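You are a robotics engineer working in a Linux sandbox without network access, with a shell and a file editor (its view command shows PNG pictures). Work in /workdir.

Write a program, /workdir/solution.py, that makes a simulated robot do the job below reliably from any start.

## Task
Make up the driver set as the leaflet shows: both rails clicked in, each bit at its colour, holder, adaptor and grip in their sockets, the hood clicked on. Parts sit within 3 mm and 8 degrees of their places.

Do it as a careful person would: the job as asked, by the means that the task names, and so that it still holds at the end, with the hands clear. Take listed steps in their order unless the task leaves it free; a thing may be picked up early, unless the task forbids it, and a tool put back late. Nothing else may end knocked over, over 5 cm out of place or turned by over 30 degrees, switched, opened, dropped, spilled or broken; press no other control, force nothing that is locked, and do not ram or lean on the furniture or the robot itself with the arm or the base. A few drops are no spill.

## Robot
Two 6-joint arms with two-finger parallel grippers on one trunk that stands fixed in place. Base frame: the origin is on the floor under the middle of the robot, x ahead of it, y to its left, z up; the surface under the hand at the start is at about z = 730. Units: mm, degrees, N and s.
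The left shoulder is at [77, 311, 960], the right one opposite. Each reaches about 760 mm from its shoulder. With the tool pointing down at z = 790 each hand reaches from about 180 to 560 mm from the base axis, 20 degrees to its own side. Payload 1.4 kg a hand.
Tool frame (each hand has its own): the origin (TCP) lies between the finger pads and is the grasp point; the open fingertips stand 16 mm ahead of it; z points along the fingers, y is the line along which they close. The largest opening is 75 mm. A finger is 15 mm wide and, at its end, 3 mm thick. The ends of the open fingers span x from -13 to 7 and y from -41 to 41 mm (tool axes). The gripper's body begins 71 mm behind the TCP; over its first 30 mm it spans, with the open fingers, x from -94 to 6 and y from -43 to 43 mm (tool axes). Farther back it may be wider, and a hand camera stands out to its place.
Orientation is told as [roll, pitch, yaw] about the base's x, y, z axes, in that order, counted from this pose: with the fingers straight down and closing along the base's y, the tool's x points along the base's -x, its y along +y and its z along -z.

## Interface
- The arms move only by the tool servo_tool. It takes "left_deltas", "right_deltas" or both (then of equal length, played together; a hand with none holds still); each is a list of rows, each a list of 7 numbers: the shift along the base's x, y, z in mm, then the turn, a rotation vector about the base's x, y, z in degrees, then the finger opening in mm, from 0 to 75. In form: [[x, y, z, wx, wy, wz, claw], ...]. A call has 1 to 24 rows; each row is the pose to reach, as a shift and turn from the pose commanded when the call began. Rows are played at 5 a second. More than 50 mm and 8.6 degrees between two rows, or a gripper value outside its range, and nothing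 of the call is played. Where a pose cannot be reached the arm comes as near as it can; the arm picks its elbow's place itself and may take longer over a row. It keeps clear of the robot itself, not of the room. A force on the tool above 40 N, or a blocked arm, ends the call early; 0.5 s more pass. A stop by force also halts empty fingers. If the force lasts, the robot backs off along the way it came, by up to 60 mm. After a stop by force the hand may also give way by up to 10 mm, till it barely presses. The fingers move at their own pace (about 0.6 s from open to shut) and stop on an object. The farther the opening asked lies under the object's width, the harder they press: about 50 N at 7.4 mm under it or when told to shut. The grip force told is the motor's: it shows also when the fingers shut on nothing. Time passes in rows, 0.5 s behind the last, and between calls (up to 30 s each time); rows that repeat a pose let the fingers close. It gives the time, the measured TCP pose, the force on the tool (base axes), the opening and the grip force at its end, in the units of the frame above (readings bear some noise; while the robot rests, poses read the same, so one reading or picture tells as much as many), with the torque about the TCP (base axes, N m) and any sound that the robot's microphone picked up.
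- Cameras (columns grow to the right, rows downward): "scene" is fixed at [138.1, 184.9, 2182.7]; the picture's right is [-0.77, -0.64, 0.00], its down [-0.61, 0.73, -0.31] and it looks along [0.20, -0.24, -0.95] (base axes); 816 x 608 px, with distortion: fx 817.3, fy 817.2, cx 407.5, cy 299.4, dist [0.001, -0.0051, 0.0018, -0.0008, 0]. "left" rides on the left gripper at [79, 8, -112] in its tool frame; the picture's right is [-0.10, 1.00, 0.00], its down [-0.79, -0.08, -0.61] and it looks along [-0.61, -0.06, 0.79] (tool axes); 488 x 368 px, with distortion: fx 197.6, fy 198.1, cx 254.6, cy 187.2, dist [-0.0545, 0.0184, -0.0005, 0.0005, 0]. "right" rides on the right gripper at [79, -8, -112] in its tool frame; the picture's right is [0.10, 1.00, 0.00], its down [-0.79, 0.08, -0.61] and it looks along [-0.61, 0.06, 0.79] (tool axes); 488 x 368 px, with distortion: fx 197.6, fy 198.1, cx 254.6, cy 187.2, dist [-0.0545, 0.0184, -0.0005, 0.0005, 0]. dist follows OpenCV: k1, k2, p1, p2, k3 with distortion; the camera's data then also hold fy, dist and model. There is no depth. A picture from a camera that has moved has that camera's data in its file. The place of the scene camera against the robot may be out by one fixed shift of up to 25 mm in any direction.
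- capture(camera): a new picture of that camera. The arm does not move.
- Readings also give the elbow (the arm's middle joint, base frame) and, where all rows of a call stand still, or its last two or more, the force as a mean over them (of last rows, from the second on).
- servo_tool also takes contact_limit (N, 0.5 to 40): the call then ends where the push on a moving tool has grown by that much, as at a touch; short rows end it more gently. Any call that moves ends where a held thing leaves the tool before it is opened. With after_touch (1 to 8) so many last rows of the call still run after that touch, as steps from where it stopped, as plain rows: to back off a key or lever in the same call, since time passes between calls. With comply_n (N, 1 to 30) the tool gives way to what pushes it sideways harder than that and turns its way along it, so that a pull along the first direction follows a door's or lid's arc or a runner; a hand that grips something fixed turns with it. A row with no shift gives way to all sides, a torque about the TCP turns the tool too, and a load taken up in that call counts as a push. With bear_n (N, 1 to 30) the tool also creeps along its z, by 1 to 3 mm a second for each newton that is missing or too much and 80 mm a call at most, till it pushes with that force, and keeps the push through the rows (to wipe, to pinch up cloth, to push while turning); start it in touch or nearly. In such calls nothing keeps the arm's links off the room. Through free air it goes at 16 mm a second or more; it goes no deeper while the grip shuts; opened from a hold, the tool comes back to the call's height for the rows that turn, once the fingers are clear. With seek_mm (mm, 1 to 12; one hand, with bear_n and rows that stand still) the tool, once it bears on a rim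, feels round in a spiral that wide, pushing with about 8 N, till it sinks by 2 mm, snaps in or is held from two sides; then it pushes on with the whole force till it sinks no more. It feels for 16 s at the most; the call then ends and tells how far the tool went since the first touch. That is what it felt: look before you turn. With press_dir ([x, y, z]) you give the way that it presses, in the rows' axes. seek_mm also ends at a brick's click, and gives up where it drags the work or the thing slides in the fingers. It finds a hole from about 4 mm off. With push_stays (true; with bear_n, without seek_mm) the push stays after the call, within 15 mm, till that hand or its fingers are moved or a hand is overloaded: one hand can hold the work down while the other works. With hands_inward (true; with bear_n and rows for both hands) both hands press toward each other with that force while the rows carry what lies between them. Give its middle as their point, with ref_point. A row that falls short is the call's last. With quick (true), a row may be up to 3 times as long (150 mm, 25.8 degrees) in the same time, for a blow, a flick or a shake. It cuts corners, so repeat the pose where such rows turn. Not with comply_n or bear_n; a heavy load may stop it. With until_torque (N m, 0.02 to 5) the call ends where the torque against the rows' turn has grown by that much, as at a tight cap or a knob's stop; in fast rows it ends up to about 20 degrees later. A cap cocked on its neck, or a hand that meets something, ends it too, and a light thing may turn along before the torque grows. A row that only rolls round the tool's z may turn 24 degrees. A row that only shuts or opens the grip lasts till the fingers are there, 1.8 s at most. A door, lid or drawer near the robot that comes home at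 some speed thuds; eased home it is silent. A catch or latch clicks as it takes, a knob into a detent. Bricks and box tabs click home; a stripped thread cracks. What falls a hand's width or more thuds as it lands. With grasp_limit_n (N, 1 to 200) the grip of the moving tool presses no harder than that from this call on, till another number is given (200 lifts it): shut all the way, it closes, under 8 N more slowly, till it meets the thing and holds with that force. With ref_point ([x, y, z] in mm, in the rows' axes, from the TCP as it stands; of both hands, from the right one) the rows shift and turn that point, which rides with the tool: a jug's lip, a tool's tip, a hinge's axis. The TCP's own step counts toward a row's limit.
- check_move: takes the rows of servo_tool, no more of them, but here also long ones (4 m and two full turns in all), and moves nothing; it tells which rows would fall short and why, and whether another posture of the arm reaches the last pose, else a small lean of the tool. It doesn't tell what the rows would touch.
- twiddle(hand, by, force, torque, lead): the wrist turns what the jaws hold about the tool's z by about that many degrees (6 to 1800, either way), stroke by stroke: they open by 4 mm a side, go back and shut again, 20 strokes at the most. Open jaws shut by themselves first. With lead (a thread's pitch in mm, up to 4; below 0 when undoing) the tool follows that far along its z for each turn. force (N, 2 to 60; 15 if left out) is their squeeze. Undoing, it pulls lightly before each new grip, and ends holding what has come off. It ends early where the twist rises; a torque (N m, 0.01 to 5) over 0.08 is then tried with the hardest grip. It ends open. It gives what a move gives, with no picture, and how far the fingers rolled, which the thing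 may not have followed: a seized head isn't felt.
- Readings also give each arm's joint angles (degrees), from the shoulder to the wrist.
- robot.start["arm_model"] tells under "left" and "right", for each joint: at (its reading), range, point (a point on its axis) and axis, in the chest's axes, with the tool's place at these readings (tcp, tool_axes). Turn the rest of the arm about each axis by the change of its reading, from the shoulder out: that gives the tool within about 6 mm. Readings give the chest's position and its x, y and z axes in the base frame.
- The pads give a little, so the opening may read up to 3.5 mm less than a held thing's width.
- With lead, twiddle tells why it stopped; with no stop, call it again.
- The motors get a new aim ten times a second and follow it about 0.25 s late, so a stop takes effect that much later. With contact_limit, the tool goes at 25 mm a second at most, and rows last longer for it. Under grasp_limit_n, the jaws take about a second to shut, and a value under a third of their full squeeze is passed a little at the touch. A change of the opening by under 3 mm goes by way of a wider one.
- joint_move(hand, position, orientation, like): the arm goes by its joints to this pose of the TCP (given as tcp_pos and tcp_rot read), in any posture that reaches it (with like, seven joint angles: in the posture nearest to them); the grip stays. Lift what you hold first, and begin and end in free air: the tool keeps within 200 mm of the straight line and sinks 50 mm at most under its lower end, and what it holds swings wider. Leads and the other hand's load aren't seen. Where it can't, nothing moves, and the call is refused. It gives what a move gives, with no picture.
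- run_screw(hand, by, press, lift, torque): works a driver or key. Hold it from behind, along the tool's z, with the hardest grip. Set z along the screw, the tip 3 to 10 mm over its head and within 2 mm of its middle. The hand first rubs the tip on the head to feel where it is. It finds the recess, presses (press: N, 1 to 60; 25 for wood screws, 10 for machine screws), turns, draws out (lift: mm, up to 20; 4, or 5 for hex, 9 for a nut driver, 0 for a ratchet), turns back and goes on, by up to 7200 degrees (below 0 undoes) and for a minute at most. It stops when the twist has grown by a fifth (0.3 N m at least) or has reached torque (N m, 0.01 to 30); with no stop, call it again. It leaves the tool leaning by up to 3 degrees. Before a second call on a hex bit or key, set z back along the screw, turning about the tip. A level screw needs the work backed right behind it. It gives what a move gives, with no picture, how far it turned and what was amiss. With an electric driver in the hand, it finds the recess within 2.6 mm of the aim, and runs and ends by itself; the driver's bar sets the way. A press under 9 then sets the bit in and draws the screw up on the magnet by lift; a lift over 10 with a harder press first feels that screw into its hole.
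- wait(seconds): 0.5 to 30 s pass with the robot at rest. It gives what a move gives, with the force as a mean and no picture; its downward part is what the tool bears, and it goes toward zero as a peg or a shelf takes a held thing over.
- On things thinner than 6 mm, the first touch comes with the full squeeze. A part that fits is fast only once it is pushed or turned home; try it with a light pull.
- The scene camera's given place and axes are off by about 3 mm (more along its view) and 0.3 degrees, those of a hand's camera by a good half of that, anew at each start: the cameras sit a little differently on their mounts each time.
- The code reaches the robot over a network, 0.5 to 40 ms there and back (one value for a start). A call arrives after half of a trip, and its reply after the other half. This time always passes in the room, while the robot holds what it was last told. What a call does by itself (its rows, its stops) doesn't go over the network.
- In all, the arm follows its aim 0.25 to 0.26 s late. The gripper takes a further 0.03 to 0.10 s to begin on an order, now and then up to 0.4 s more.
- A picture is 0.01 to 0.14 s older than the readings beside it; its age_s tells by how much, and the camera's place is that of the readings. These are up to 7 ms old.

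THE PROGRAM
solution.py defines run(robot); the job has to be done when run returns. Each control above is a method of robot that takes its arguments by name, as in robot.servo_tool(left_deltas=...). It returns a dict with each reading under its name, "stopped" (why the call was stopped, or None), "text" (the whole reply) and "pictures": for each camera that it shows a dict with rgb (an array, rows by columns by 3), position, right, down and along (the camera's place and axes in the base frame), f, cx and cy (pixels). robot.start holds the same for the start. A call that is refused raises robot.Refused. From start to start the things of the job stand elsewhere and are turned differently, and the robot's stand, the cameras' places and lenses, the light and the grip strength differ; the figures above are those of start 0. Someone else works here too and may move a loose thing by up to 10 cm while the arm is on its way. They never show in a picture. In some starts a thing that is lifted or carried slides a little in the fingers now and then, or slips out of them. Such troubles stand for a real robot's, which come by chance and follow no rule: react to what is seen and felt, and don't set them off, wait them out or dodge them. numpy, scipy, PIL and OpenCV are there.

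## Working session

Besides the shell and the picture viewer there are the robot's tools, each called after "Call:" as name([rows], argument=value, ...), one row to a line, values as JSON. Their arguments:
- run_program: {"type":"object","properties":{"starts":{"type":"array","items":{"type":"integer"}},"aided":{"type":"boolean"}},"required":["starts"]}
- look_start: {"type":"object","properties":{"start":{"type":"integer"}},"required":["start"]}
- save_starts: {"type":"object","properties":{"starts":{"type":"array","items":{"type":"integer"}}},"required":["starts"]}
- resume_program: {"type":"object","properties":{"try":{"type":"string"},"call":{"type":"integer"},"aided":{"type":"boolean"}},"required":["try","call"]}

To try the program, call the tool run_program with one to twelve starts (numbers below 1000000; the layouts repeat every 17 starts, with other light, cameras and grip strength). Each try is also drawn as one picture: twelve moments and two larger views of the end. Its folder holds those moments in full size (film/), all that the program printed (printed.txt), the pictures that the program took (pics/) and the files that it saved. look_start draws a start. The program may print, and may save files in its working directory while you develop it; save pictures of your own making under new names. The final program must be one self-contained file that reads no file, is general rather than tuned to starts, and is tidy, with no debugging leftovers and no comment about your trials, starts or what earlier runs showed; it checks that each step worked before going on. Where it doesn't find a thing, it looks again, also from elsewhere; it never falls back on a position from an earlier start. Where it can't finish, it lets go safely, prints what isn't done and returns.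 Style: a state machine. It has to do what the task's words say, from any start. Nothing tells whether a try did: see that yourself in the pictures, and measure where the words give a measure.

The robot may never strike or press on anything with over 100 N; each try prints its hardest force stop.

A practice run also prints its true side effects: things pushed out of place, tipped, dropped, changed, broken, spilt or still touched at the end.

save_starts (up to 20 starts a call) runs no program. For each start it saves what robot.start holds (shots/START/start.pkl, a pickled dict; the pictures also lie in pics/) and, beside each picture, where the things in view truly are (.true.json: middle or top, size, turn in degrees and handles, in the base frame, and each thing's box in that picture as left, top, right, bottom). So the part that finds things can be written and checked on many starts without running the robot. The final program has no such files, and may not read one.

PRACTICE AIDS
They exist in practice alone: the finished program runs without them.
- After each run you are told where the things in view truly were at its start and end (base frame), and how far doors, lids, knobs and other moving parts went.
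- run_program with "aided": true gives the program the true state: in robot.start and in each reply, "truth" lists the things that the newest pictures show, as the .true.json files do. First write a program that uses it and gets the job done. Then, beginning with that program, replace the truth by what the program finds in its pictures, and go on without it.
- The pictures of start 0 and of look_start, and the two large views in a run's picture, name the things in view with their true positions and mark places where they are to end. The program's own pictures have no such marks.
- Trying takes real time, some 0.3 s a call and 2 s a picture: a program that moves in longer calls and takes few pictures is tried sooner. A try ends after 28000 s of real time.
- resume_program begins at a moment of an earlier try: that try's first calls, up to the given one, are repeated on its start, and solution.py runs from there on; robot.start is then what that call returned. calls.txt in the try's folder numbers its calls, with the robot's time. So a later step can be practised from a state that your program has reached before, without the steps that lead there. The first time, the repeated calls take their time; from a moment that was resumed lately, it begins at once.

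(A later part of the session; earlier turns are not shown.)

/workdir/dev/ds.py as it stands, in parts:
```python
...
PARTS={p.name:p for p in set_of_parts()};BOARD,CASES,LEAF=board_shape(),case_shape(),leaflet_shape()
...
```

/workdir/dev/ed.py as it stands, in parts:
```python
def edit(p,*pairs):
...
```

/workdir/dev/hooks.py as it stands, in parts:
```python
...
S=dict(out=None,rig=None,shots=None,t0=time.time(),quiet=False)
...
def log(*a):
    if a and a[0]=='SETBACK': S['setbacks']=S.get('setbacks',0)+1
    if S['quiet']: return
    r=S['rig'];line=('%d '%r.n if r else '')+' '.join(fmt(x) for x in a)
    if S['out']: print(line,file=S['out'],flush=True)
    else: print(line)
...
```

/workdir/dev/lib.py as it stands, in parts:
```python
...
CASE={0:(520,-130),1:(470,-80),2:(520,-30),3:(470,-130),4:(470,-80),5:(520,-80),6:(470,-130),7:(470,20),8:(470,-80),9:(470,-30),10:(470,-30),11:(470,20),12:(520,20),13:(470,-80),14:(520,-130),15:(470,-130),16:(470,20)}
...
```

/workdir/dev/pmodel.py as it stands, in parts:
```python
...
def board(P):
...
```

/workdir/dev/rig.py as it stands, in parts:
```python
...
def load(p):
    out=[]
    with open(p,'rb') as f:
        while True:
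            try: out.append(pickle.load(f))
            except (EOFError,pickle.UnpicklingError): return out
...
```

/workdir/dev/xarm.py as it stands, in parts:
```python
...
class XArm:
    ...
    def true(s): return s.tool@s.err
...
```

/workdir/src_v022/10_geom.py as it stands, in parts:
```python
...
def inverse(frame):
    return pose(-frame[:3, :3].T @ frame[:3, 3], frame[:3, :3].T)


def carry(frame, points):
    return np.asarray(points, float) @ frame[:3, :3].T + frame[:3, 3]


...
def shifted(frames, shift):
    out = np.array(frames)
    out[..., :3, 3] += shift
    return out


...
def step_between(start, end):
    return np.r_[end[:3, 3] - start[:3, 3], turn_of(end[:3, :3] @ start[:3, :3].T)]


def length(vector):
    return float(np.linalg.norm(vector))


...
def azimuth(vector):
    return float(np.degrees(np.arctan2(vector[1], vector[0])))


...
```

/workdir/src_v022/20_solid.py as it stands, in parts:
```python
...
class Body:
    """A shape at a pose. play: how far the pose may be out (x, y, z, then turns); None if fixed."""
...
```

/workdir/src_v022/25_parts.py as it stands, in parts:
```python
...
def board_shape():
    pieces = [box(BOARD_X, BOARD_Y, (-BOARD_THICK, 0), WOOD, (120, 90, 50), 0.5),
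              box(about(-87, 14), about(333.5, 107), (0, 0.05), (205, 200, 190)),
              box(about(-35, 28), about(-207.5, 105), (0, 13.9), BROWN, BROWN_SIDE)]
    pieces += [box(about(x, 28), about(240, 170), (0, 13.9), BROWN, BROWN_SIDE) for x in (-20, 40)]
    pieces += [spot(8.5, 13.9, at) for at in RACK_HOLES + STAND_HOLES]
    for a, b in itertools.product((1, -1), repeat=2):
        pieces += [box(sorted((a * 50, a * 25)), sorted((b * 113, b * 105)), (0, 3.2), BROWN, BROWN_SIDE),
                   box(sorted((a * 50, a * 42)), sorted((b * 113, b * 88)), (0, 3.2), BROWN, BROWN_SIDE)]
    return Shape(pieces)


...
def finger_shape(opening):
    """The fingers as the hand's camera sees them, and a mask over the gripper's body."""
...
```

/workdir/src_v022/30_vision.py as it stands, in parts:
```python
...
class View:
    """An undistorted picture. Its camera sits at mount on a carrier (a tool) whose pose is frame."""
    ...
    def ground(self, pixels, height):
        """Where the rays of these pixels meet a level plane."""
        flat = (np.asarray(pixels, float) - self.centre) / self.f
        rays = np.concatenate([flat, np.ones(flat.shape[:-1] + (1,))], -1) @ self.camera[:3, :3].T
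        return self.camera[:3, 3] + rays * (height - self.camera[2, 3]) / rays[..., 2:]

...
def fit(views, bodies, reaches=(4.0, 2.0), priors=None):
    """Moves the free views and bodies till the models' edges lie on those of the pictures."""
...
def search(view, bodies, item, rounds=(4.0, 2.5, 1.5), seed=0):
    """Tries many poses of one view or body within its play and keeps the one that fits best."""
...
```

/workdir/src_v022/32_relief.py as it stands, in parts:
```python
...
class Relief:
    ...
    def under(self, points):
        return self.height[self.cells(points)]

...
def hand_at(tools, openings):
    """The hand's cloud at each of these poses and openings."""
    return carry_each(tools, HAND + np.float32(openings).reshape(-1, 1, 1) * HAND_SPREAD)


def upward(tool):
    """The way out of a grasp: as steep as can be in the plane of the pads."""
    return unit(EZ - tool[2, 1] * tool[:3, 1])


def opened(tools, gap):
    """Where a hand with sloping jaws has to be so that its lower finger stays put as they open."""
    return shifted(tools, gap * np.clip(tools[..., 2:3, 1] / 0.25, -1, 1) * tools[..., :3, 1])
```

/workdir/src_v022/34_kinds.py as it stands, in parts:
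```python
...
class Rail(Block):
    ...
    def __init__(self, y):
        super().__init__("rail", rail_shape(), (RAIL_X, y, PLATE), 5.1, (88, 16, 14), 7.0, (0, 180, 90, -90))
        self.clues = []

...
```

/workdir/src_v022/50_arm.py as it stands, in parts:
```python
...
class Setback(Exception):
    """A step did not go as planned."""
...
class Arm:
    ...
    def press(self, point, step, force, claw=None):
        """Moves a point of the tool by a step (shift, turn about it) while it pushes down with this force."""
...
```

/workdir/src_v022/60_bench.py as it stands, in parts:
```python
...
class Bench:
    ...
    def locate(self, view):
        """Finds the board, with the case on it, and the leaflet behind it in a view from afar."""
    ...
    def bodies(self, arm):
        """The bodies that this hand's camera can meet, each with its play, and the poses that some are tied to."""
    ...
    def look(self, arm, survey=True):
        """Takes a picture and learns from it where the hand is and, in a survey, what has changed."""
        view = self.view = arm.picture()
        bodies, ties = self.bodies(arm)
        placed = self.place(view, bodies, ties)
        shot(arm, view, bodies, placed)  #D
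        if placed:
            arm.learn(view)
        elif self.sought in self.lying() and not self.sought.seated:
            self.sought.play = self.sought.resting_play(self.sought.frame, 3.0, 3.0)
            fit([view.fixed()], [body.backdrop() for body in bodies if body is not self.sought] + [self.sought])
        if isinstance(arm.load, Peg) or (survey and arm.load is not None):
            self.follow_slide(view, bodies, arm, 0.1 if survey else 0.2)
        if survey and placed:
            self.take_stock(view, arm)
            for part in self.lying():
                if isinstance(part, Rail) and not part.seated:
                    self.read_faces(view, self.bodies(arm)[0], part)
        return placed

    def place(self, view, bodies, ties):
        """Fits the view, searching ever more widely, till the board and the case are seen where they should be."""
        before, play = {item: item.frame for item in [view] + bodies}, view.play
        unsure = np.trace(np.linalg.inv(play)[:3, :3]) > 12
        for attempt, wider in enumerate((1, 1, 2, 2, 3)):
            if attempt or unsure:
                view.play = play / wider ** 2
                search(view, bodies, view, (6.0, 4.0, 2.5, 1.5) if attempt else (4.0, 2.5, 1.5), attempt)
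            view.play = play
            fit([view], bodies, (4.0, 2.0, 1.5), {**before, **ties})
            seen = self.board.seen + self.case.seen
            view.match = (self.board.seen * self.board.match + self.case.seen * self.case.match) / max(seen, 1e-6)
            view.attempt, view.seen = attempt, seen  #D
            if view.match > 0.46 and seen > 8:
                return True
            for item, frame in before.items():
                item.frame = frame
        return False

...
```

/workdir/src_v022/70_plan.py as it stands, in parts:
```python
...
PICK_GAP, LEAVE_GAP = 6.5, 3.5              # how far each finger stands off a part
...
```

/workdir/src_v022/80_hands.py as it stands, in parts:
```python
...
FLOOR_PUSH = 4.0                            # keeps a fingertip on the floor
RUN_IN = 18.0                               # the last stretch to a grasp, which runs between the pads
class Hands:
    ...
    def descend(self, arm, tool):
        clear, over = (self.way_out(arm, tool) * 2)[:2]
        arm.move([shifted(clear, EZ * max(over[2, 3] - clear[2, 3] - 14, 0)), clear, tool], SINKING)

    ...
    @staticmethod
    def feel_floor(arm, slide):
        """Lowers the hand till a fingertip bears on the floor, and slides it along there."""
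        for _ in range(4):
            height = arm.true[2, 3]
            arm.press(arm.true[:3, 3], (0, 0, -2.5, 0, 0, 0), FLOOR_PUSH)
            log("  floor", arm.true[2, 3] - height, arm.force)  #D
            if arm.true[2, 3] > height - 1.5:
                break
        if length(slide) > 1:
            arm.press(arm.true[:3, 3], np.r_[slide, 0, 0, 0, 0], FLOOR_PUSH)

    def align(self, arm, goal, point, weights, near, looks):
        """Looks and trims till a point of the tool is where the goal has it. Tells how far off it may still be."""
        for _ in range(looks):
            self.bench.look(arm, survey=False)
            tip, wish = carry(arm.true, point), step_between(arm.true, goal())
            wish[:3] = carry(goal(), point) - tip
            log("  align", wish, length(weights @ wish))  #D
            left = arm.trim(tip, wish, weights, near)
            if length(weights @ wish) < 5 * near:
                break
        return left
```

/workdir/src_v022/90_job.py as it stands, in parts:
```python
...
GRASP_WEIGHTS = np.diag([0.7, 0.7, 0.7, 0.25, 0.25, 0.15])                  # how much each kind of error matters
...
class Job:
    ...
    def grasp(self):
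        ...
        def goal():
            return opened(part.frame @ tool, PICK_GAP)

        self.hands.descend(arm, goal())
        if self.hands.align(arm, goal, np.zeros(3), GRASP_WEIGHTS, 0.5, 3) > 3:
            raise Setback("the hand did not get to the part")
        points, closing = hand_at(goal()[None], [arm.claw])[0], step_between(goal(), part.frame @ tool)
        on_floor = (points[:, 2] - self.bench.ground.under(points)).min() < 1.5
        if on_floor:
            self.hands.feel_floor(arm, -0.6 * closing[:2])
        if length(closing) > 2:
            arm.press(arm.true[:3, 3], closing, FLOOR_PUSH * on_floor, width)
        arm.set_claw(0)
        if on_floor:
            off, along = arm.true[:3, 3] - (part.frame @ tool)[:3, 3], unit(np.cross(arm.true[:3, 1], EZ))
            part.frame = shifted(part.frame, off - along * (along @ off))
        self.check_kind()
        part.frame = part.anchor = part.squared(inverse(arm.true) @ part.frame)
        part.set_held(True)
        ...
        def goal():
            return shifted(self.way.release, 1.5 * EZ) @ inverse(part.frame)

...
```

```bash
cd /workdir; sed -n 200,362p src/90_job.py; cat build.py; cat dev/hooks.py; cat dev/ed.py; cat dev/show.sh
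```

```text
        heading = turn(EZ * azimuth(self.arm.true[:, 1]))
        return shifted(self.bench.nearest_seat(self.part, self.way.release), heading @ (across, along, 0))

    def to_go(self):
        """The step from where the held part is to its seat."""
        return step_between(self.arm.true @ self.part.frame, self.seat())

    def slant(self):
        """The way up from the seat along the arc on which the shoulder lowers the part, for each mm of height."""
        swing = self.arm.swing(self.seat()[:3, 3])
        return swing / swing[2]

    def over_rim(self, height=HOVER):
        return shifted(self.seat(), EZ * self.part.entry + self.slant() * height) @ inverse(self.part.frame)

    def line_up(self):
        """Brings the part's foot just over the rim of its place and dips it in."""
        arm, part = self.arm, self.part
        weights = np.diag(part.weights)
        weights[:2, 2] = -part.weights[:2] * self.slant()[:2]
        if self.hands.align(arm, self.over_rim, part.frame[:3, 3], weights, 0.22, 3) > 2.5:
            raise Setback("the part did not get over its place")
        arm.heard = ""
        arm.dip(self.seat()[:3, 3], -self.to_go()[2] - part.entry + 2.5)
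        log("  dip ->", -self.to_go())  #D
        return State.SLIP_IN if isinstance(part, Peg) else State.CLICK_IN

    def push(self, down, force, twist=0.0):
        """Pushes the held part down its seat's axis and tells how high over the seat it is then."""
        arm, part, step = self.arm, self.part, self.to_go().clip(-0.8, 0.8)
        step[2], step[5] = -down, step[5] if isinstance(part, Block) else twist
        arm.press((arm.true @ part.frame)[:3, 3], step, force)
        self.check_load()
        self.bench.look(arm, survey=False)
        log("  push", down, force, twist, "->", -self.to_go(), arm.force, arm.heard)  #D
        return -self.to_go()[2]

    def slip_in(self):
        """Lets a round part into its hole; a six-sided foot that sticks at the start is twisted till it drops."""
        part = self.part
        height = self.push(5, 2)
        twists = self.planner().twists(self.arm) if part.lead_in else []
        while part.entry - 1 > height > part.entry / 2:
            before, height = height, self.push(min(height, 6), 3)
            while height > max(before - 2.5, part.entry / 2):
                if not twists:
                    return State.BACK_OFF
                height = self.push(2, 3, twists.pop(0))
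        if height > part.entry / 2:
            return State.BACK_OFF
        for force in (3, 6):
            if height > 1.5:
                height = self.push(height + 0.5, force)
        self.in_seat = True
        return State.LET_GO

    def click_in(self):
        """Presses a rail or the hood ever harder till it clicks, rocking it if it doesn't."""
        arm, part = self.arm, self.part
        height = self.push(-self.to_go()[2] + 0.5, 2)
        if height > 3.5 and "snap" not in arm.heard:
            height = self.push(2, 3)
        for force, along in ((6, 0), (10, 0), (15, 0), (21, 0), (27, 0), (20, 0.15), (20, -0.15), (30, 0)):
            if "snap" in arm.heard or height > 3.5:
                break
            arm.press(carry(arm.true @ part.frame, (along * part.size[0], 0, 0)), np.zeros(6), force)
            log("  press", force, along, arm.force, arm.heard)  #D
        self.in_seat = "snap" in arm.heard
        return State.LET_GO if self.in_seat else State.BACK_OFF

    def back_off(self):
        """Lifts a part that did not go in, to try a little beside. When all of that fails it is taken anew."""
        arm = self.arm
        arm.relax()
        arm.move([shifted(arm.true, EZ * max(self.to_go()[2] + self.part.entry + HOVER + 1, 3))], CREEPING)
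        self.check_load()
        self.probe = (self.probe + 1) % len(PROBES)
        if not self.probe:
            self.final = False
            raise Setback("the part does not go in")
        return State.LINE_UP if self.probe % 3 else State.CARRY

    def set_down(self):
        """Stands the part on open ground, from where it is taken anew."""
        arm, part = self.arm, self.part

        def goal():
            return shifted(self.way.release, 1.5 * EZ) @ inverse(part.frame)

        self.hands.descend(arm, goal())
        self.hands.align(arm, goal, part.frame[:3, 3], np.diag([0.2, 0.2, 0.3, 0.6, 0.6, 0.1]), 0.4, 2)
        low = carry(arm.true @ part.frame, part.shape.cloud)[:, 2].min() - self.bench.ground.under(self.way.rest[:3, 3])
        arm.press(arm.true[:3, 3], (0, 0, -low - 0.5, 0, 0, 0), 1)
        return State.LET_GO

    def let_go(self):
        """Opens the jaws, draws the hand back and looks whether the part has stayed."""
        arm, part = self.arm, self.part
        arm.relax()
        frame, claw = arm.true @ part.frame, part.breadth(part.frame) + 2 * LEAVE_GAP
        part.seated = part.found = self.in_seat
        part.frame = frame if part.seated else pose(np.r_[frame[:2, 3], self.way.rest[2, 3]], self.way.rest[:3, :3])
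        part.set_held(False)
        part.misses, part.rivals, arm.load, self.in_seat = [], [(part.frame, False, 0)], None, False
        if isinstance(part, Rail):
            part.clues = [(part.frame[:3, 2], 0.5)]
        arm.set_claw(claw)
        if abs(arm.true[2, 1]) > 0.7:       # the lower finger slides out level from under a part that tips
            arm.move([shifted(arm.true, 14 * unit(upward(arm.true) * (1, 1, 0)))], CREEPING)
        self.hands.rise(arm)
        if self.bench.look(arm) and part.seated and isinstance(part, Peg):
            for told in self.bench.check_seats(arm, [part]).values():
                if told[0] < PRESENT or length(told[1:]) > SEATED:
                    return State.INSPECT
        return State.CHOOSE

    def recover(self):
        """Gets the hands back into free air after a setback, and finds out whether the part is still held."""
        if self.part is not None and not self.sights:
            self.part.tries += 1
        for arm in self.hands.arms:
            if arm.adrift:
                arm.reset_aim(shifted(arm.true, 3 * EZ))
            if arm.load is not None:
                arm.set_claw(0)
                self.check_load()
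            elif not arm.parked and self.part is not None:
                arm.set_claw(max(arm.claw, self.part.width + 2 * LEAVE_GAP))
            self.hands.rise(arm)
        if self.arm is None or self.arm.load is None:
            return State.CHOOSE
        self.final = self.final and self.part.tries % 4 != 0
        self.bench.look(self.arm)
        return State.CARRY

    def inspect(self):
        """Looks the set over from three places. What is missing or stands proud has to be done again."""
        pegs = [part for part in self.parts if isinstance(part, Peg)]
        verdicts = collections.defaultdict(list)
        for y in (60, 0, -60):
            arm = self.hands.look_at(self.bench.on_board(0, y), 95)
            for part, told in self.bench.check_seats(arm, [peg for peg in pegs if peg.seated]).items() if arm else []:
                verdicts[part].append(told)
        for part, told in verdicts.items():
            shows, *off = np.median(told, axis=0)
            part.found = shows > PRESENT
            part.seated = part.found and length(off) < SEATED
            part.frame = shifted(part.frame, off)
        self.inspected = all(part.seated for part in pegs)
        return State.CHOOSE

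    def finish(self):
        """Leaves both hands empty and clear of the bench."""
        for arm in self.hands.arms:
            self.hands.park(arm)
        return State.DONE


def run(robot):
    robot = wrap(robot)  #D
    Job(robot).run()
    finish()  #D
def describe(T): return "l%d t%d" % (np.degrees(np.arctan2(-T[2, 0], -T[2, 2])), np.degrees(np.arcsin(T[2, 1])))  #D
import glob,sys
text=''.join(open(f).read() for f in sorted(glob.glob('/workdir/src/*.py')))
if 'final' in sys.argv: text=''.join(l for l in text.splitlines(True) if not l.rstrip().endswith('#D'))
open('/workdir/solution.py','w').write(text);compile(text,'solution.py','exec');print(len(text.splitlines()),'lines')
import pickle,os,time,numpy as np
from rig import Rig,Replay
S=dict(out=None,rig=None,shots=None,t0=time.time(),quiet=False)
def fmt(a):
    if isinstance(a,np.ndarray): return '['+' '.join('%.1f'%x if abs(x)>=1.5 else '%.2f'%x for x in a.ravel())+']'
    if isinstance(a,(float,np.floating)): return '%.2f'%a
    return str(a)
LIMIT=eval(open('/workdir/dev/limit.txt').read())
def halt():
    if S['out'] is None: return False
    r=S['rig'];return S.get('setbacks',0)>=LIMIT['setbacks'] or r.n>LIMIT['calls'] or time.time()-S['t0']>LIMIT['real'] or os.path.exists('/workdir/STOP')
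def log(*a):
    if a and a[0]=='SETBACK': S['setbacks']=S.get('setbacks',0)+1
    if S['quiet']: return
    r=S['rig'];line=('%d '%r.n if r else '')+' '.join(fmt(x) for x in a)
    if S['out']: print(line,file=S['out'],flush=True)
    else: print(line)
def wrap(robot):
    if isinstance(robot,Replay): S['rig']=robot;return robot
    S['rig']=Rig(robot);S['out']=open('out.txt','w');S['shots']=open('shots.pkl','wb');return S['rig']
def shot(arm,view,bodies,placed):
    if S['out'] or S.get('verbose'): log('  look',arm.side[0],'LOST' if not placed else '','m',view.match,'n',int(view.seen),'a',view.attempt,('held %.2f'%arm.load.match) if arm.load is not None else '',truth(arm,view,bodies))
    if S['shots']:
        pickle.dump(dict(n=S['rig'].n,side=arm.side,frame=view.frame,mount=view.mount,opening=arm.opening,placed=placed,prior=arm.true,fixed=[b.frame for b in bodies[:3]],parts=[(b.name,b.frame,b.on_hand,b.used,b.seen,b.match) for b in bodies[4:]]),S['shots']);S['shots'].flush()
def finish(): log('END cpu %.0f real %.0f'%(time.process_time(),time.time()-S['t0']))

TN={'rail':'bit rail','holder':'silver bit holder','adaptor':'gold socket adaptor','grip':'stubby grip','hood':'clear hood'}
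def truth(arm,view,bodies):
    T=getattr(S['rig'],'last',{}).get('truth') or [];p=arm.load
    for t in T:
        if t['name']=='driver set board': S['board']=np.array(t['centre'])-(40,0,2)
    if p is None or 'board' not in S: return ''
    f=view.frame@p.frame;c=f[:3,:3]@p.middle+f[:3,3]-bodies[0].frame[:3,3];c=bodies[0].frame[:3,:3].T@c+S['board']
    E=[(np.array(t['centre'])-c,t) for t in T if t['name']==TN.get(p.name,p.name.replace(' bit',' collar bit'))]
    if not E: return ''
    e,t=min(E,key=lambda x:np.linalg.norm(x[0]));return 'TRUE-EST '+fmt(e)+' tilt %s/%.0f'%(t.get('tilt',0),np.degrees(np.arccos(min(f[2,2],1))))
def edit(p,*pairs):
    p='/workdir/src/'+p;s=open(p).read()
    for a,b in pairs:
        if isinstance(a,tuple):
            i=s.index(a[0]);j=s.index(a[1],i) if a[1] else len(s);s=s[:i]+b+s[j:]
        else:
            assert s.count(a)==1,(p,a,s.count(a));s=s.replace(a,b)
    open(p,'w').write(s)
#!/bin/bash
# show.sh RUN from to : compact log
awk -v a=$2 -v b=$3 '$1>=a && $1<=b' /workdir/runs/$1/out.txt | grep -v -E 'CHOOSE|look . +m (0.[6-9].|1.00) n [0-9]* a 0 +$' | sed -E 's/  +/ /g; s/([ [-])0\.([0-9])/\1.\2/g; s/ a 0//; s/TRUE-EST/TE/' | cut -c1-140
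```

```bash
cd /workdir/dev; cat env.sh; cat t19.py; echo ----; cat t16.py; echo ----; cat t40.py; ls /workdir/runs | tr '\n' ' '; ls /workdir/shots | tr '\n' ' '; df -h /workdir | tail -1
```

```text
export OMP_NUM_THREADS=1 OPENBLAS_NUM_THREADS=1 PYTHONPATH=/workdir/dev:$PYTHONPATH
cd /workdir/dev
from ds import *
rows=[];t0=time.time();N=0
for run in eval(sys.argv[1]):
    for s,v,B,K,T in looks(run):
        F=Finder(v,B,Relief(B[0],B[:3]));op=F.open.copy();P=set_of_parts();got=[];N+=1
        for p,t in F.assign(P):
            c=carry(t.frame,p.middle);E=[(length(c-carry(f,p.middle)),k) for k,(n,f,_) in enumerate(T) if n==p.name];e,k=min(E)
            up=T[k][2].get('tilt',0);ang=angle_between(t.frame[:3,2],EZ)
            if e<8: got.append(k)
            rows.append(dict(run=run,n=s['n'],name=p.name,e=e,ang=abs(ang-up),colour=t.colour,match=t.match,seen=t.seen,sight=t.sight,d=length(c-v.camera[:3,3]),askew=t.askew,frame=t.frame,through=t.through,hole=t.in_hole,px=v.project(c),up=t.frame[2,2]))
        for k,(n,f,_) in enumerate(T):
            c=carry(f,PARTS[n].middle);px=v.project(carry(f,PARTS[n].shape.cloud))
            if k not in got and v.inside(px).all() and op[tuple(px.T[::-1].astype(int))].mean()>.85 and length(c-v.camera[:3,3])<295: rows.append(dict(run=run,n=s['n'],name=n,e=None,d=length(c-v.camera[:3,3])))
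pickle.dump(rows,open(f'/workdir/v/det{sys.argv[2]}.pkl','wb'));print((time.time()-t0)/N)
----
from lib import *
rows=sum([pickle.load(open(f'/workdir/v/det{k}.pkl','rb')) for k in(0,1)],[])
f=lambda r:'%d/%d/t%d/n%d/d%d%s%s%s'%(100*r['colour'],100*r['match'],100*r['through'],r['seen'],r['d'],'A'*int(r['askew']),'H'*int(r['hole']),'L'*int(r['up']<.7))
m=lambda r:r['match']+.5*min(r['colour'],1)
for n in dict.fromkeys(sorted(r['name'] for r in rows)):
    R=[r for r in rows if r['name']==n];g=[r for r in R if r['e'] is not None and r['e']<8 and r['ang']<30];b=[r for r in R if r['e'] is not None and not(r['e']<8 and r['ang']<30)]
    print(n,'hit',len(g),'e%.1f/%.1f'%(np.median([r['e'] for r in g]),max(r['e'] for r in g)) if g else '','missed',[r['run'][9:]+':%d'%r['n'] for r in R if r['e'] is None][:8],'worst',*[f(r) for r in sorted(g,key=m)[:4]],'\n     FALSE',len(b),*[f(r)+'(%s:%d e%d)'%(r['run'][9:],r['n'],r['e']) for r in sorted(b,key=m)[::-1][:4]])
----
# all trials of given parts in a look
from ds import *
run,n,names=sys.argv[1],int(sys.argv[2]),sys.argv[3].split(',')
for s,v,B,K,T in looks(run,[n]):
    K=[k for k,q in zip(K,s['parts']) if q[0] not in names]
    F=Finder(v,B+K,Relief(B[0],B[:3]));st=F.settle;ims=[]
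    def spy(part,start,*a,**k):
        t=st(part,start,*a,**k);bo=lambda f:carry(inverse(B[0].frame),carry(f,part.middle)).round()
        if t.match>.35 and t.merit>.5: print(part.name,bo(start),'->',bo(t.frame),t.frame[:3,2].round(1),'c%.2f m%.2f merit%.2f rank%.2f n%d thr%.2f'%(t.colour,t.match,t.merit,t.rank,t.seen,t.through),'A'*t.askew,'among'*int(t.among),t.credible)
        return t
    F.settle=spy;P=[q for q in set_of_parts() if q.name in names]
    for q,t in F.assign(P,P[0]): print('GOT',q.name,carry(inverse(B[0].frame),t.centre))
002_start0 003_start1 003_start13 003_start3 003_start4 003_start6 003_start8 004_start1 004_start9 005_start1 006_start1 006_start5 007_start11 008_start11 009_start11 010_start11 010_start16 010_start6 010_start9 011_start13 011_start4 012_start1 012_start18 012_start27 012_start7 014_start0 014_start12 014_start14 014_start15 014_start16 014_start4 014_start7 014_start8 015_start0 015_start1 016_start0 016_start1 016_start9 017_start0 018_start0 019_start3 020_start0 020_start1 020_start13 020_start4 020_start8 020_start9 021_start12 021_start13 021_start14 021_start15 021_start5 021_start7 021_start8 021_start9 022_start14 022_start15 022_start31 022_start8 0 1 10 11 12 13 14 15 16 2 3 4 5 6 7 8 9 /dev/vda        252G  6.0G   76G   8% /
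```

```bash
cd /workdir/dev; cat ds.py; cat lib.py; cat > /tmp/e1.py <<'E'
from ed import edit
edit('25_parts.py',("WOOD, (120, 90, 50), 0.5)","WOOD, (120, 90, 50), 2.0)"))
edit('60_bench.py',("fit([view], bodies, (4.0, 2.0, 1.5), {**before, **ties})","fit([view], bodies, (8.0, 4.0, 2.0, 1.5)[not unsure:], {**before, **ties})"))
E
grep -n "def\|reaches\|trust" t49.py | head -20; cat t49.py | head -40
```

```text
from lib import *
from rig import load
import hooks;hooks.S['quiet']=True
TN={'rail':'bit rail','holder':'silver bit holder','adaptor':'gold socket adaptor','grip':'stubby grip','hood':'clear hood'}
def tname(n): return TN.get(n,n.replace(' bit',' collar bit'))
PARTS={p.name:p for p in set_of_parts()};BOARD,CASES,LEAF=board_shape(),case_shape(),leaflet_shape()
def tframe(p,t,flip=1):
    tilt=t.get('tilt',0);ax=turn(EZ*t['yaw'])@(turn(EX*tilt*flip) if isinstance(p,Block) else turn(EY*tilt*flip))
    return pose(np.array(t['centre'])-ax@p.middle,ax)
def looks(run,only=None):
    C=load(f'/workdir/runs/{run}/calls.pkl');s0=int(run.split('start')[1])%17;known={}
    for c in C:
        for t in c[2].get('truth',[]) or []:
            if 'centre' in t: known[(t['name'],*np.round(t['centre']))]=t
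    for s in load(f'/workdir/runs/{run}/shots.pkl'):
        if only and s['n'] not in only: continue
        v=View(C[s['n']][2]['pictures'][s['side']],s['frame'],s['mount']);M=s['fixed'][0]@pose(-np.array(CASE[s0]+(740,)))
        B=[Body(BOARD,s['fixed'][0]),Body(CASES,s['fixed'][1]),Body(LEAF,s['fixed'][2],used=False),Body(finger_shape(s['opening']),np.eye(4),on_hand=True,used=False)]
        K=[Body(PARTS[n].shape,f,None,h,u) for n,f,h,u,_,_ in s['parts']]
        T=[(n,M@tframe(p,t),t) for n,p in PARTS.items() for t in known.values() if t['name']==tname(n)]
        yield s,v,B,K,T
RUNS14=[f'014_start{k}' for k in(4,8,15,0,12,7,14,16)]
if __name__=='__main__':
    run,ks,sc=sys.argv[1],eval(sys.argv[2]),float(sys.argv[3]);crop=eval(sys.argv[5]) if len(sys.argv)>5 else None;raw=len(sys.argv)>6
    ims=[];L=[]
    for s,v,B,K,T in looks(run,ks):
        if raw: B=[Body(BOARD,pose((0,0,-1e4)))];K=[]
        ims.append(overlay(v,B+K,sc,crop));L.append(s['n'])
    mont(ims,int(sys.argv[4]),1,'/workdir/v/a.png',L)
import glob,pickle,json,sys,time,os
for _f in sorted(glob.glob('/workdir/src/*.py')): exec(compile(open(_f).read(),_f,'exec'))
from mont import mont
np.set_printoptions(precision=2,suppress=True,linewidth=180)
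CASE={0:(520,-130),1:(470,-80),2:(520,-30),3:(470,-130),4:(470,-80),5:(520,-80),6:(470,-130),7:(470,20),8:(470,-80),9:(470,-30),10:(470,-30),11:(470,20),12:(520,20),13:(470,-80),14:(520,-130),15:(470,-130),16:(470,20)}
def tcp(o,side): return pose(o[side+'_tcp_pos'],Rotation.from_euler('xyz',o[side+'_tcp_rot'],degrees=True).as_matrix()@TOOL_DOWN)
def overlay(view,bodies,scale=3,crop=None,rot=True,gamma=0.8):
    im=(255*(view.image/255)**gamma).astype(np.uint8)[:,:,::-1]
    im=cv2.resize(im,None,fx=scale,fy=scale,interpolation=cv2.INTER_CUBIC)
    e=Edges(view,bodies)
    if len(e.local):
        off,al=e.match(view,2.)
        for p,o,a in zip(e.pixels,off,al):
            c=(0,255,0) if a>.55 and abs(o)<.5 else (0,255,255) if a>.55 and abs(o)<1 else (0,0,255)
            cv2.circle(im,tuple(np.round(((p+.5)*scale-.5)*4).astype(int)),4,c,-1,cv2.LINE_AA,2)
    if crop is not None:
        x0,y0,x1,y1=[max(0,int(v*scale)) for v in crop];im=im[y0:y1,x0:x1]
    return np.ascontiguousarray(im[::-1,::-1] if rot else im)
2:def variant(view,bodies,ties,reaches,always):
5:    fit([view],bodies,reaches,{**before,**ties})
8:B2=board_shape();B2.trust[B2.trust==.5]=2
15:        for bd,reaches,always in ((BOARD,(4,2,1.5),0),(BOARD,(8,4,2,1.5),0),(B2,(8,4,2,1.5),0)):
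21:            m,n=variant(v,B,ties,reaches,always);res.append((m,n,carry(inverse(B[0].frame),v.frame[:3,3])))
from ds import *
def variant(view,bodies,ties,reaches,always):
    before,play={i:i.frame for i in [view]+bodies},view.play
    if always or np.trace(np.linalg.inv(play)[:3,:3])>12: search(view,bodies,view,(4.,2.5,1.5),0)
    fit([view],bodies,reaches,{**before,**ties})
    E=Edges(view,bodies);off,al=E.match(view,10.);k=(E.owner==0)&(abs(E.local[:,0]-180)<.1)
    return (bodies[0].seen*bodies[0].match+bodies[1].seen*bodies[1].match)/max(bodies[0].seen+bodies[1].seen,1e-6),np.median(off[k]) if k.any() else 0
B2=board_shape();B2.trust[B2.trust==.5]=2
for run in sys.argv[1].split(','):
    C=load(f'/workdir/runs/{run}/calls.pkl')
    for d in pickle.load(open(f'/workdir/v/place_{run}.pkl','rb')):
        pic=list(C[d['n']][2]['pictures'].values())[0];res=[]
        x=carry(inverse(d['bodies'][0][1]),d['frame'][:3,3])
        if x[0]<float(sys.argv[2]): continue
        for bd,reaches,always in ((BOARD,(4,2,1.5),0),(BOARD,(8,4,2,1.5),0),(B2,(8,4,2,1.5),0)):
            v=View(pic,d['frame'],d['mount']);v.play=d['play'];fs=finger_shape(d['open'])
            B=[];ties={}
            for k,(n,f,p,oh,u,t) in enumerate(d['bodies']):
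                B.append(Body([bd,CASES,LEAF,fs][k] if k<4 else (PARTS[n].held_shape if oh else PARTS[n].shape),f,p,oh,u))
                if t is not None: ties[B[-1]]=t
            m,n=variant(v,B,ties,reaches,always);res.append((m,n,carry(inverse(B[0].frame),v.frame[:3,3])))
        print(run[9:],d['n'],x.round(),*['| %.2f e%.1f %s'%(m,n,(p-x).round(1)) for m,n,p in res])
```

```bash
. /workdir/dev/env.sh; cat > t50.py <<'E'
from ds import *
def variant(view,bodies,ties,reaches):
    before,play={i:i.frame for i in [view]+bodies},view.play
    if np.trace(np.linalg.inv(play)[:3,:3])>12: search(view,bodies,view,(4.,2.5,1.5),0)
    fit([view],bodies,reaches,{**before,**ties})
    return (bodies[0].seen*bodies[0].match+bodies[1].seen*bodies[1].match)/max(bodies[0].seen+bodies[1].seen,1e-6)
B2=board_shape();B2.trust[B2.trust==.5]=2
for run in sys.argv[1].split(','):
    C=load(f'/workdir/runs/{run}/calls.pkl')
    for d in pickle.load(open(f'/workdir/v/place_{run}.pkl','rb')):
        pic=list(C[d['n']][2]['pictures'].values())[0];res=[]
        x=carry(inverse(d['bodies'][0][1]),d['frame'][:3,3])
        if x[2]>45: continue
        for bd,reaches in ((BOARD,(4,2,1.5)),(B2,(4,2,1.5)),(B2,(8,4,2,1.5))):
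            v=View(pic,d['frame'],d['mount']);v.play=d['play'];fs=finger_shape(d['open'])
            B=[];ties={}
            for k,(n,f,p,oh,u,t) in enumerate(d['bodies']):
                B.append(Body([bd,CASES,LEAF,fs][k] if k<4 else (PARTS[n].held_shape if oh else PARTS[n].shape),f,p,oh,u))
                if t is not None: ties[B[-1]]=t
            m=variant(v,B,ties,reaches);res.append((m,B[0].seen,B[1].seen,carry(inverse(B[1].frame),v.frame[:3,3])))
        print(run[9:],d['n'],x.round(),*['| %.2f %d/%d %s'%(m,a,b,(p-res[0][3]).round(2)) for m,a,b,p in res])
E
python3 t50.py 022_start31,022_start8
```

```text
31 41 [197. -20.  18.] | 0.91 12/143 [0. 0. 0.] | 0.93 50/141 [ 0.03  0.03 -0.05] | 0.92 50/143 [ 0.01 -0.05  0.01]
31 47 [198. -22.  16.] | 0.92 12/122 [0. 0. 0.] | 0.92 52/121 [ 0.07 -0.23  0.04] | 0.91 50/123 [ 0.08 -0.19  0.02]
8 27 [135. -32.  25.] | 0.67 78/385 [0. 0. 0.] | 0.71 162/385 [-0.13 -0.32  0.  ] | 0.71 161/385 [-0.11 -0.25  0.02]
8 45 [-68.  52.  22.] | 0.85 84/321 [0. 0. 0.] | 0.86 160/318 [ 0.02  0.03 -0.03] | 0.87 161/318 [ 0.02  0.01 -0.02]
8 54 [-66.  54.  24.] | 0.88 71/437 [0. 0. 0.] | 0.88 145/437 [ 0.05  0.07 -0.11] | 0.88 142/437 [ 0.04  0.08 -0.11]
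8 64 [ 8. 46. 42.] | 0.83 85/355 [0. 0. 0.] | 0.85 176/355 [ 0.01 -0.08  0.09] | 0.86 177/356 [-0.01 -0.09  0.1 ]
8 71 [ 7. 43. 30.] | 0.85 70/401 [0. 0. 0.] | 0.86 159/402 [ 0.01 -0.03 -0.06] | 0.85 159/402 [ 0.   -0.04 -0.06]
8 118 [202.  36.  19.] | 0.91 104/145 [0. 0. 0.] | 0.93 181/145 [ 0.04 -0.21  0.12] | 0.93 182/145 [ 0.05 -0.15  0.1 ]
8 122 [202.  35.  15.] | 0.92 97/147 [0. 0. 0.] | 0.93 171/148 [ 0.04 -0.18  0.17] | 0.93 171/147 [ 0.05 -0.19  0.18]
```

```bash
. /workdir/dev/env.sh; cat > /tmp/e1.py <<'E'
from ed import edit
edit('25_parts.py',("WOOD, (120, 90, 50), 0.5)","WOOD, (120, 90, 50), 2.0)"))
edit('60_bench.py',("fit([view], bodies, (4.0, 2.0, 1.5), {**before, **ties})","fit([view], bodies, reaches, {**before, **ties})"),
 ("placed = self.place(view, bodies, ties)","placed = self.place(view, bodies, ties, (8.0,) * survey + (4.0, 2.0, 1.5))"),
 ("def place(self, view, bodies, ties):","def place(self, view, bodies, ties, reaches):"))
edit('34_kinds.py',("(88, 16, 14), 7.0,","(88, 16, 14), 7.7,"))
edit('80_hands.py',(("    def feel_floor(arm, slide):","    def align("),'''    def feel_floor(arm, place):
        """Lowers the hand till a fingertip bears on the floor, and slides it along there to this place."""
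        for _ in range(5):
            height = arm.true[2, 3]
            arm.press(arm.true[:3, 3], (0, 0, min(place[2] - height - 1, -2.5), 0, 0, 0), FLOOR_PUSH)
            log("  floor", arm.true[2, 3] - height, arm.true[2, 3] - place[2], arm.force)  #D
            if arm.true[2, 3] > height - 1.5:
                break
        slide = (place - arm.true[:3, 3])[:2]
        if length(slide) > 2:
            arm.press(arm.true[:3, 3], np.r_[slide, 0, 0, 0, 0], FLOOR_PUSH)

'''))
edit('90_job.py',(("        def goal():\n            return opened(part.frame @ tool, PICK_GAP)","        if length(closing) > 2:"),'''        def goal(back=0.0):
            ready = opened(part.frame @ tool, PICK_GAP)
            return shifted(ready, back * upward(ready))

        points = hand_at(goal()[None], [arm.claw])[0]
        on_floor = (points[:, 2] - self.bench.ground.under(points)).min() < 1.5
        stand_off = RUN_IN * abs(goal()[2, 1]) * on_floor       # sloping jaws come to the floor short of the part
        self.hands.descend(arm, goal(stand_off))
        if self.hands.align(arm, lambda: goal(stand_off), np.zeros(3), GRASP_WEIGHTS, 0.5, 3) > 3:
            raise Setback("the hand did not get to the part")
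        closing = step_between(goal(), part.frame @ tool)
        if on_floor:
            self.hands.feel_floor(arm, goal()[:3, 3] - 0.6 * closing[:3] * (1, 1, 0))
'''))
E
python3 /tmp/e1.py; cat > t51.py <<'E'
from lib import *
import hooks;hooks.S['quiet']=True
for s in range(17):
    st=pickle.load(open(f'/workdir/shots/{s}/start.pkl','rb'));b=Bench();v=View(st['pictures']['scene']);t0=time.time()
    ok=b.locate(v);print(s,ok,(b.board.frame[:2,3]-CASE[s]).round(0),'%.1f'%azimuth(b.board.frame[:,0]),step_between(b.board.frame,b.leaflet.frame).round(0)[[0,1,5]],end=' | ')
E
python3 t51.py; cd /workdir; mv src src_new; cp -r src_v022 src; cd dev; echo; python3 t51.py; cd ..; rm -r src; mv src_new src
```

```text
0 True [ -6. -14.] 0.2 [235. -15.   1.] | 1 True [8. 3.] 0.0 [240.  91.  -3.] | 2 True [-12.  -6.] 0.1 [212.   4.   0.] | 3 True [13.  3.] 0.2 [247.   8.  -1.] | 4 True [ 1. 23.] 0.1 [234. -10.  -0.] | 5 True [ 6. -9.] 0.1 [234. -85.   1.] | 6 True [  6. -19.] -0.1 [223. -17.  -3.] | 7 True [-14.   4.] -0.0 [237.  42.   1.] | 8 True [ 1. -7.] -0.0 [247. -41.  -1.] | 9 True [  9. -10.] -0.1 [239. -96.   4.] | 10 True [13.  9.] 0.4 [242.  16.  -2.] | 11 True [  9. -11.] 0.1 [ 211. -102.   -2.] | 12 True [-13.  -2.] -0.2 [229.  -0.   0.] | 13 True [-14.   4.] 0.1 [247. -46.   5.] | 14 True [12. -9.] -0.3 [251. -42.  -0.] | 15 True [  1. -16.] -0.0 [243.  10.   0.] | 16 True [ 7. -6.] 0.1 [229. -21.  -1.] | 
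0 True [ -7. -14.] 0.2 [235. -15.   1.] | 1 True [7. 3.] -0.0 [240.  91.  -3.] | 2 True [-13.  -6.] 0.1 [212.   4.   0.] | 3 True [13.  3.] 0.2 [247.   8.  -1.] | 4 True [ 1. 23.] 0.0 [234. -10.  -0.] | 5 True [ 5. -9.] 0.1 [233. -85.   1.] | 6 True [  6. -19.] -0.1 [223. -17.  -3.] | 7 True [-15.   4.] -0.0 [237.  42.   1.] | 8 True [ 1. -7.] 0.0 [247. -41.  -1.] | 9 True [  9. -10.] -0.1 [239. -96.   4.] | 10 True [13.  9.] 0.4 [241.  16.  -2.] | 11 True [  8. -11.] 0.0 [ 211. -102.   -2.] | 12 True [-14.  -2.] -0.2 [228.  -0.   0.] | 13 True [-14.   4.] 0.0 [247. -46.   5.] | 14 True [12. -9.] -0.3 [251. -42.  -0.] | 15 True [  0. -16.] -0.0 [243.  10.   0.] | 16 True [ 6. -6.] 0.1 [229. -21.  -1.] | 
```

```bash
. /workdir/dev/env.sh; grep -E "found rail|doubt rail|FIND|EXAMINE|APPROACH" /workdir/runs/022_start14/out.txt | head -30 | cut -c1-130; echo; grep -E "found rail|doubt rail|FIND|EXAMINE|APPROACH" /workdir/runs/022_start8/out.txt | cut -c1-130; echo;  grep -E "found rail|doubt rail|FIND|EXAMINE|APPROACH" /workdir/runs/022_start31/out.txt | head -20| cut -c1-130
```

```text
15 found rail [193.2 17.2 2.8] [-0.13 0.92 -0.38] 1.17 0.71 True False
17 found rail [71.3 -27.6 7.1] [0.00 0.00 1.00] 1.09 0.80 False False
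23 EXAMINE rail None
29 APPROACH rail None
31 doubt rail 77.00 0.13
31 FIND rail right
33 found rail [191.8 12.6 4.6] [-0.12 -0.42 -0.90] 1.06 0.84 True False
33 EXAMINE rail right
39 APPROACH rail right
41 doubt rail 120.00 0.23
41 found rail [202.1 17.1 -2.0] [-0.00 1.00 -0.00] 0.29 0.77 False False
41 APPROACH rail right
43 doubt rail 114.00 0.72
43 found rail [206.9 17.6 -2.1] [-0.00 -1.00 0.00] 0.48 0.72 False False
73 APPROACH rail right
75 doubt rail 90.00 0.70
75 found rail [212.6 17.8 -2.0] [-0.00 -1.00 0.00] 0.44 0.67 False False
105 APPROACH rail right
107 doubt rail 89.00 0.72
107 found rail [216.6 19.0 -2.0] [-0.00 -1.00 0.00] 0.43 0.71 False False
107 APPROACH rail right
107 FIND rail right
109 found rail [217.0 18.9 -1.9] [0.00 1.00 0.00] 0.91 0.69 False False
109 APPROACH rail right
109 FIND rail right
111 found rail [216.9 18.9 -1.8] [0.00 1.00 0.00] 0.91 0.71 False False
111 APPROACH rail right
111 FIND rail right
113 found rail [216.8 19.2 -1.7] [-0.00 1.00 0.00] 0.92 0.71 False False
113 APPROACH rail right

17 found rail [135.0 -38.7 7.0] [0.00 0.00 1.00] 1.22 0.96 False False
21 found rail [94.0 -248.1 7.9] [-0.00 -1.00 0.00] 0.74 0.80 False False
23 APPROACH rail None
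25 doubt rail 179.00 0.85
25 found rail [135.2 -37.6 6.9] [0.00 0.00 1.00] 1.35 0.85 False False
50 found rail [-66.5 59.2 7.0] [-0.00 0.00 1.00] 1.31 0.64 False False
50 APPROACH rail right
52 doubt rail 136.00 0.65
52 found rail [-66.4 59.2 6.9] [-0.00 0.00 1.00] 1.30 0.65 False False
75 EXAMINE rail right
77 doubt rail 98.00 0.34
79 doubt rail 88.00 0.35
81 doubt rail 89.00 0.16
81 FIND rail right
110 found rail [187.2 49.8 5.4] [-0.08 -0.58 -0.81] 1.16 0.82 True False
110 EXAMINE rail right
112 doubt rail 68.00 0.81
114 doubt rail 94.00 0.62
114 found rail [203.4 58.9 -2.0] [-0.00 -1.00 0.00] 0.34 0.73 False False
114 APPROACH rail right
116 doubt rail 98.00 0.75
116 found rail [202.9 59.2 -2.0] [-0.00 -1.00 0.00] 0.56 0.75 False False
146 found rail [-168.0 342.9 -2.1] [0.00 -1.00 -0.00] 0.45 0.63 False False
146 APPROACH rail right
150 doubt rail 77.00 0.73
150 found rail [-167.6 349.0 -2.1] [0.00 -1.00 -0.00] 0.54 0.87 False False

15 found rail [190.1 17.3 4.0] [-0.15 0.40 0.90] 1.18 0.74 True False
17 found rail [71.0 -27.4 6.9] [-0.00 0.00 1.00] 1.08 0.78 False False
23 EXAMINE rail None
29 APPROACH rail None
31 doubt rail 132.00 0.14
31 FIND rail right
33 found rail [190.3 12.2 3.9] [-0.12 0.88 -0.46] 0.88 0.71 True False
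33 EXAMINE rail right
37 doubt rail 87.00 0.50
37 found rail [208.8 17.3 -1.9] [-0.00 1.00 0.00] 0.32 0.88 False False
37 APPROACH rail right
39 doubt rail 90.00 0.73
39 found rail [208.5 16.8 -1.8] [-0.00 1.00 0.00] 0.44 0.73 False False
83 found rail [-134.5 69.9 -2.0] [0.00 1.00 0.00] 0.35 0.88 False False
83 APPROACH rail right
85 doubt rail 79.00 0.97
85 found rail [-134.4 69.9 -2.0] [0.00 1.00 0.00] 0.39 0.97 False False
106 found rail [-73.4 58.9 7.0] [0.00 0.00 1.00] 1.32 0.83 False False
106 APPROACH rail right
108 doubt rail 132.00 0.69
```

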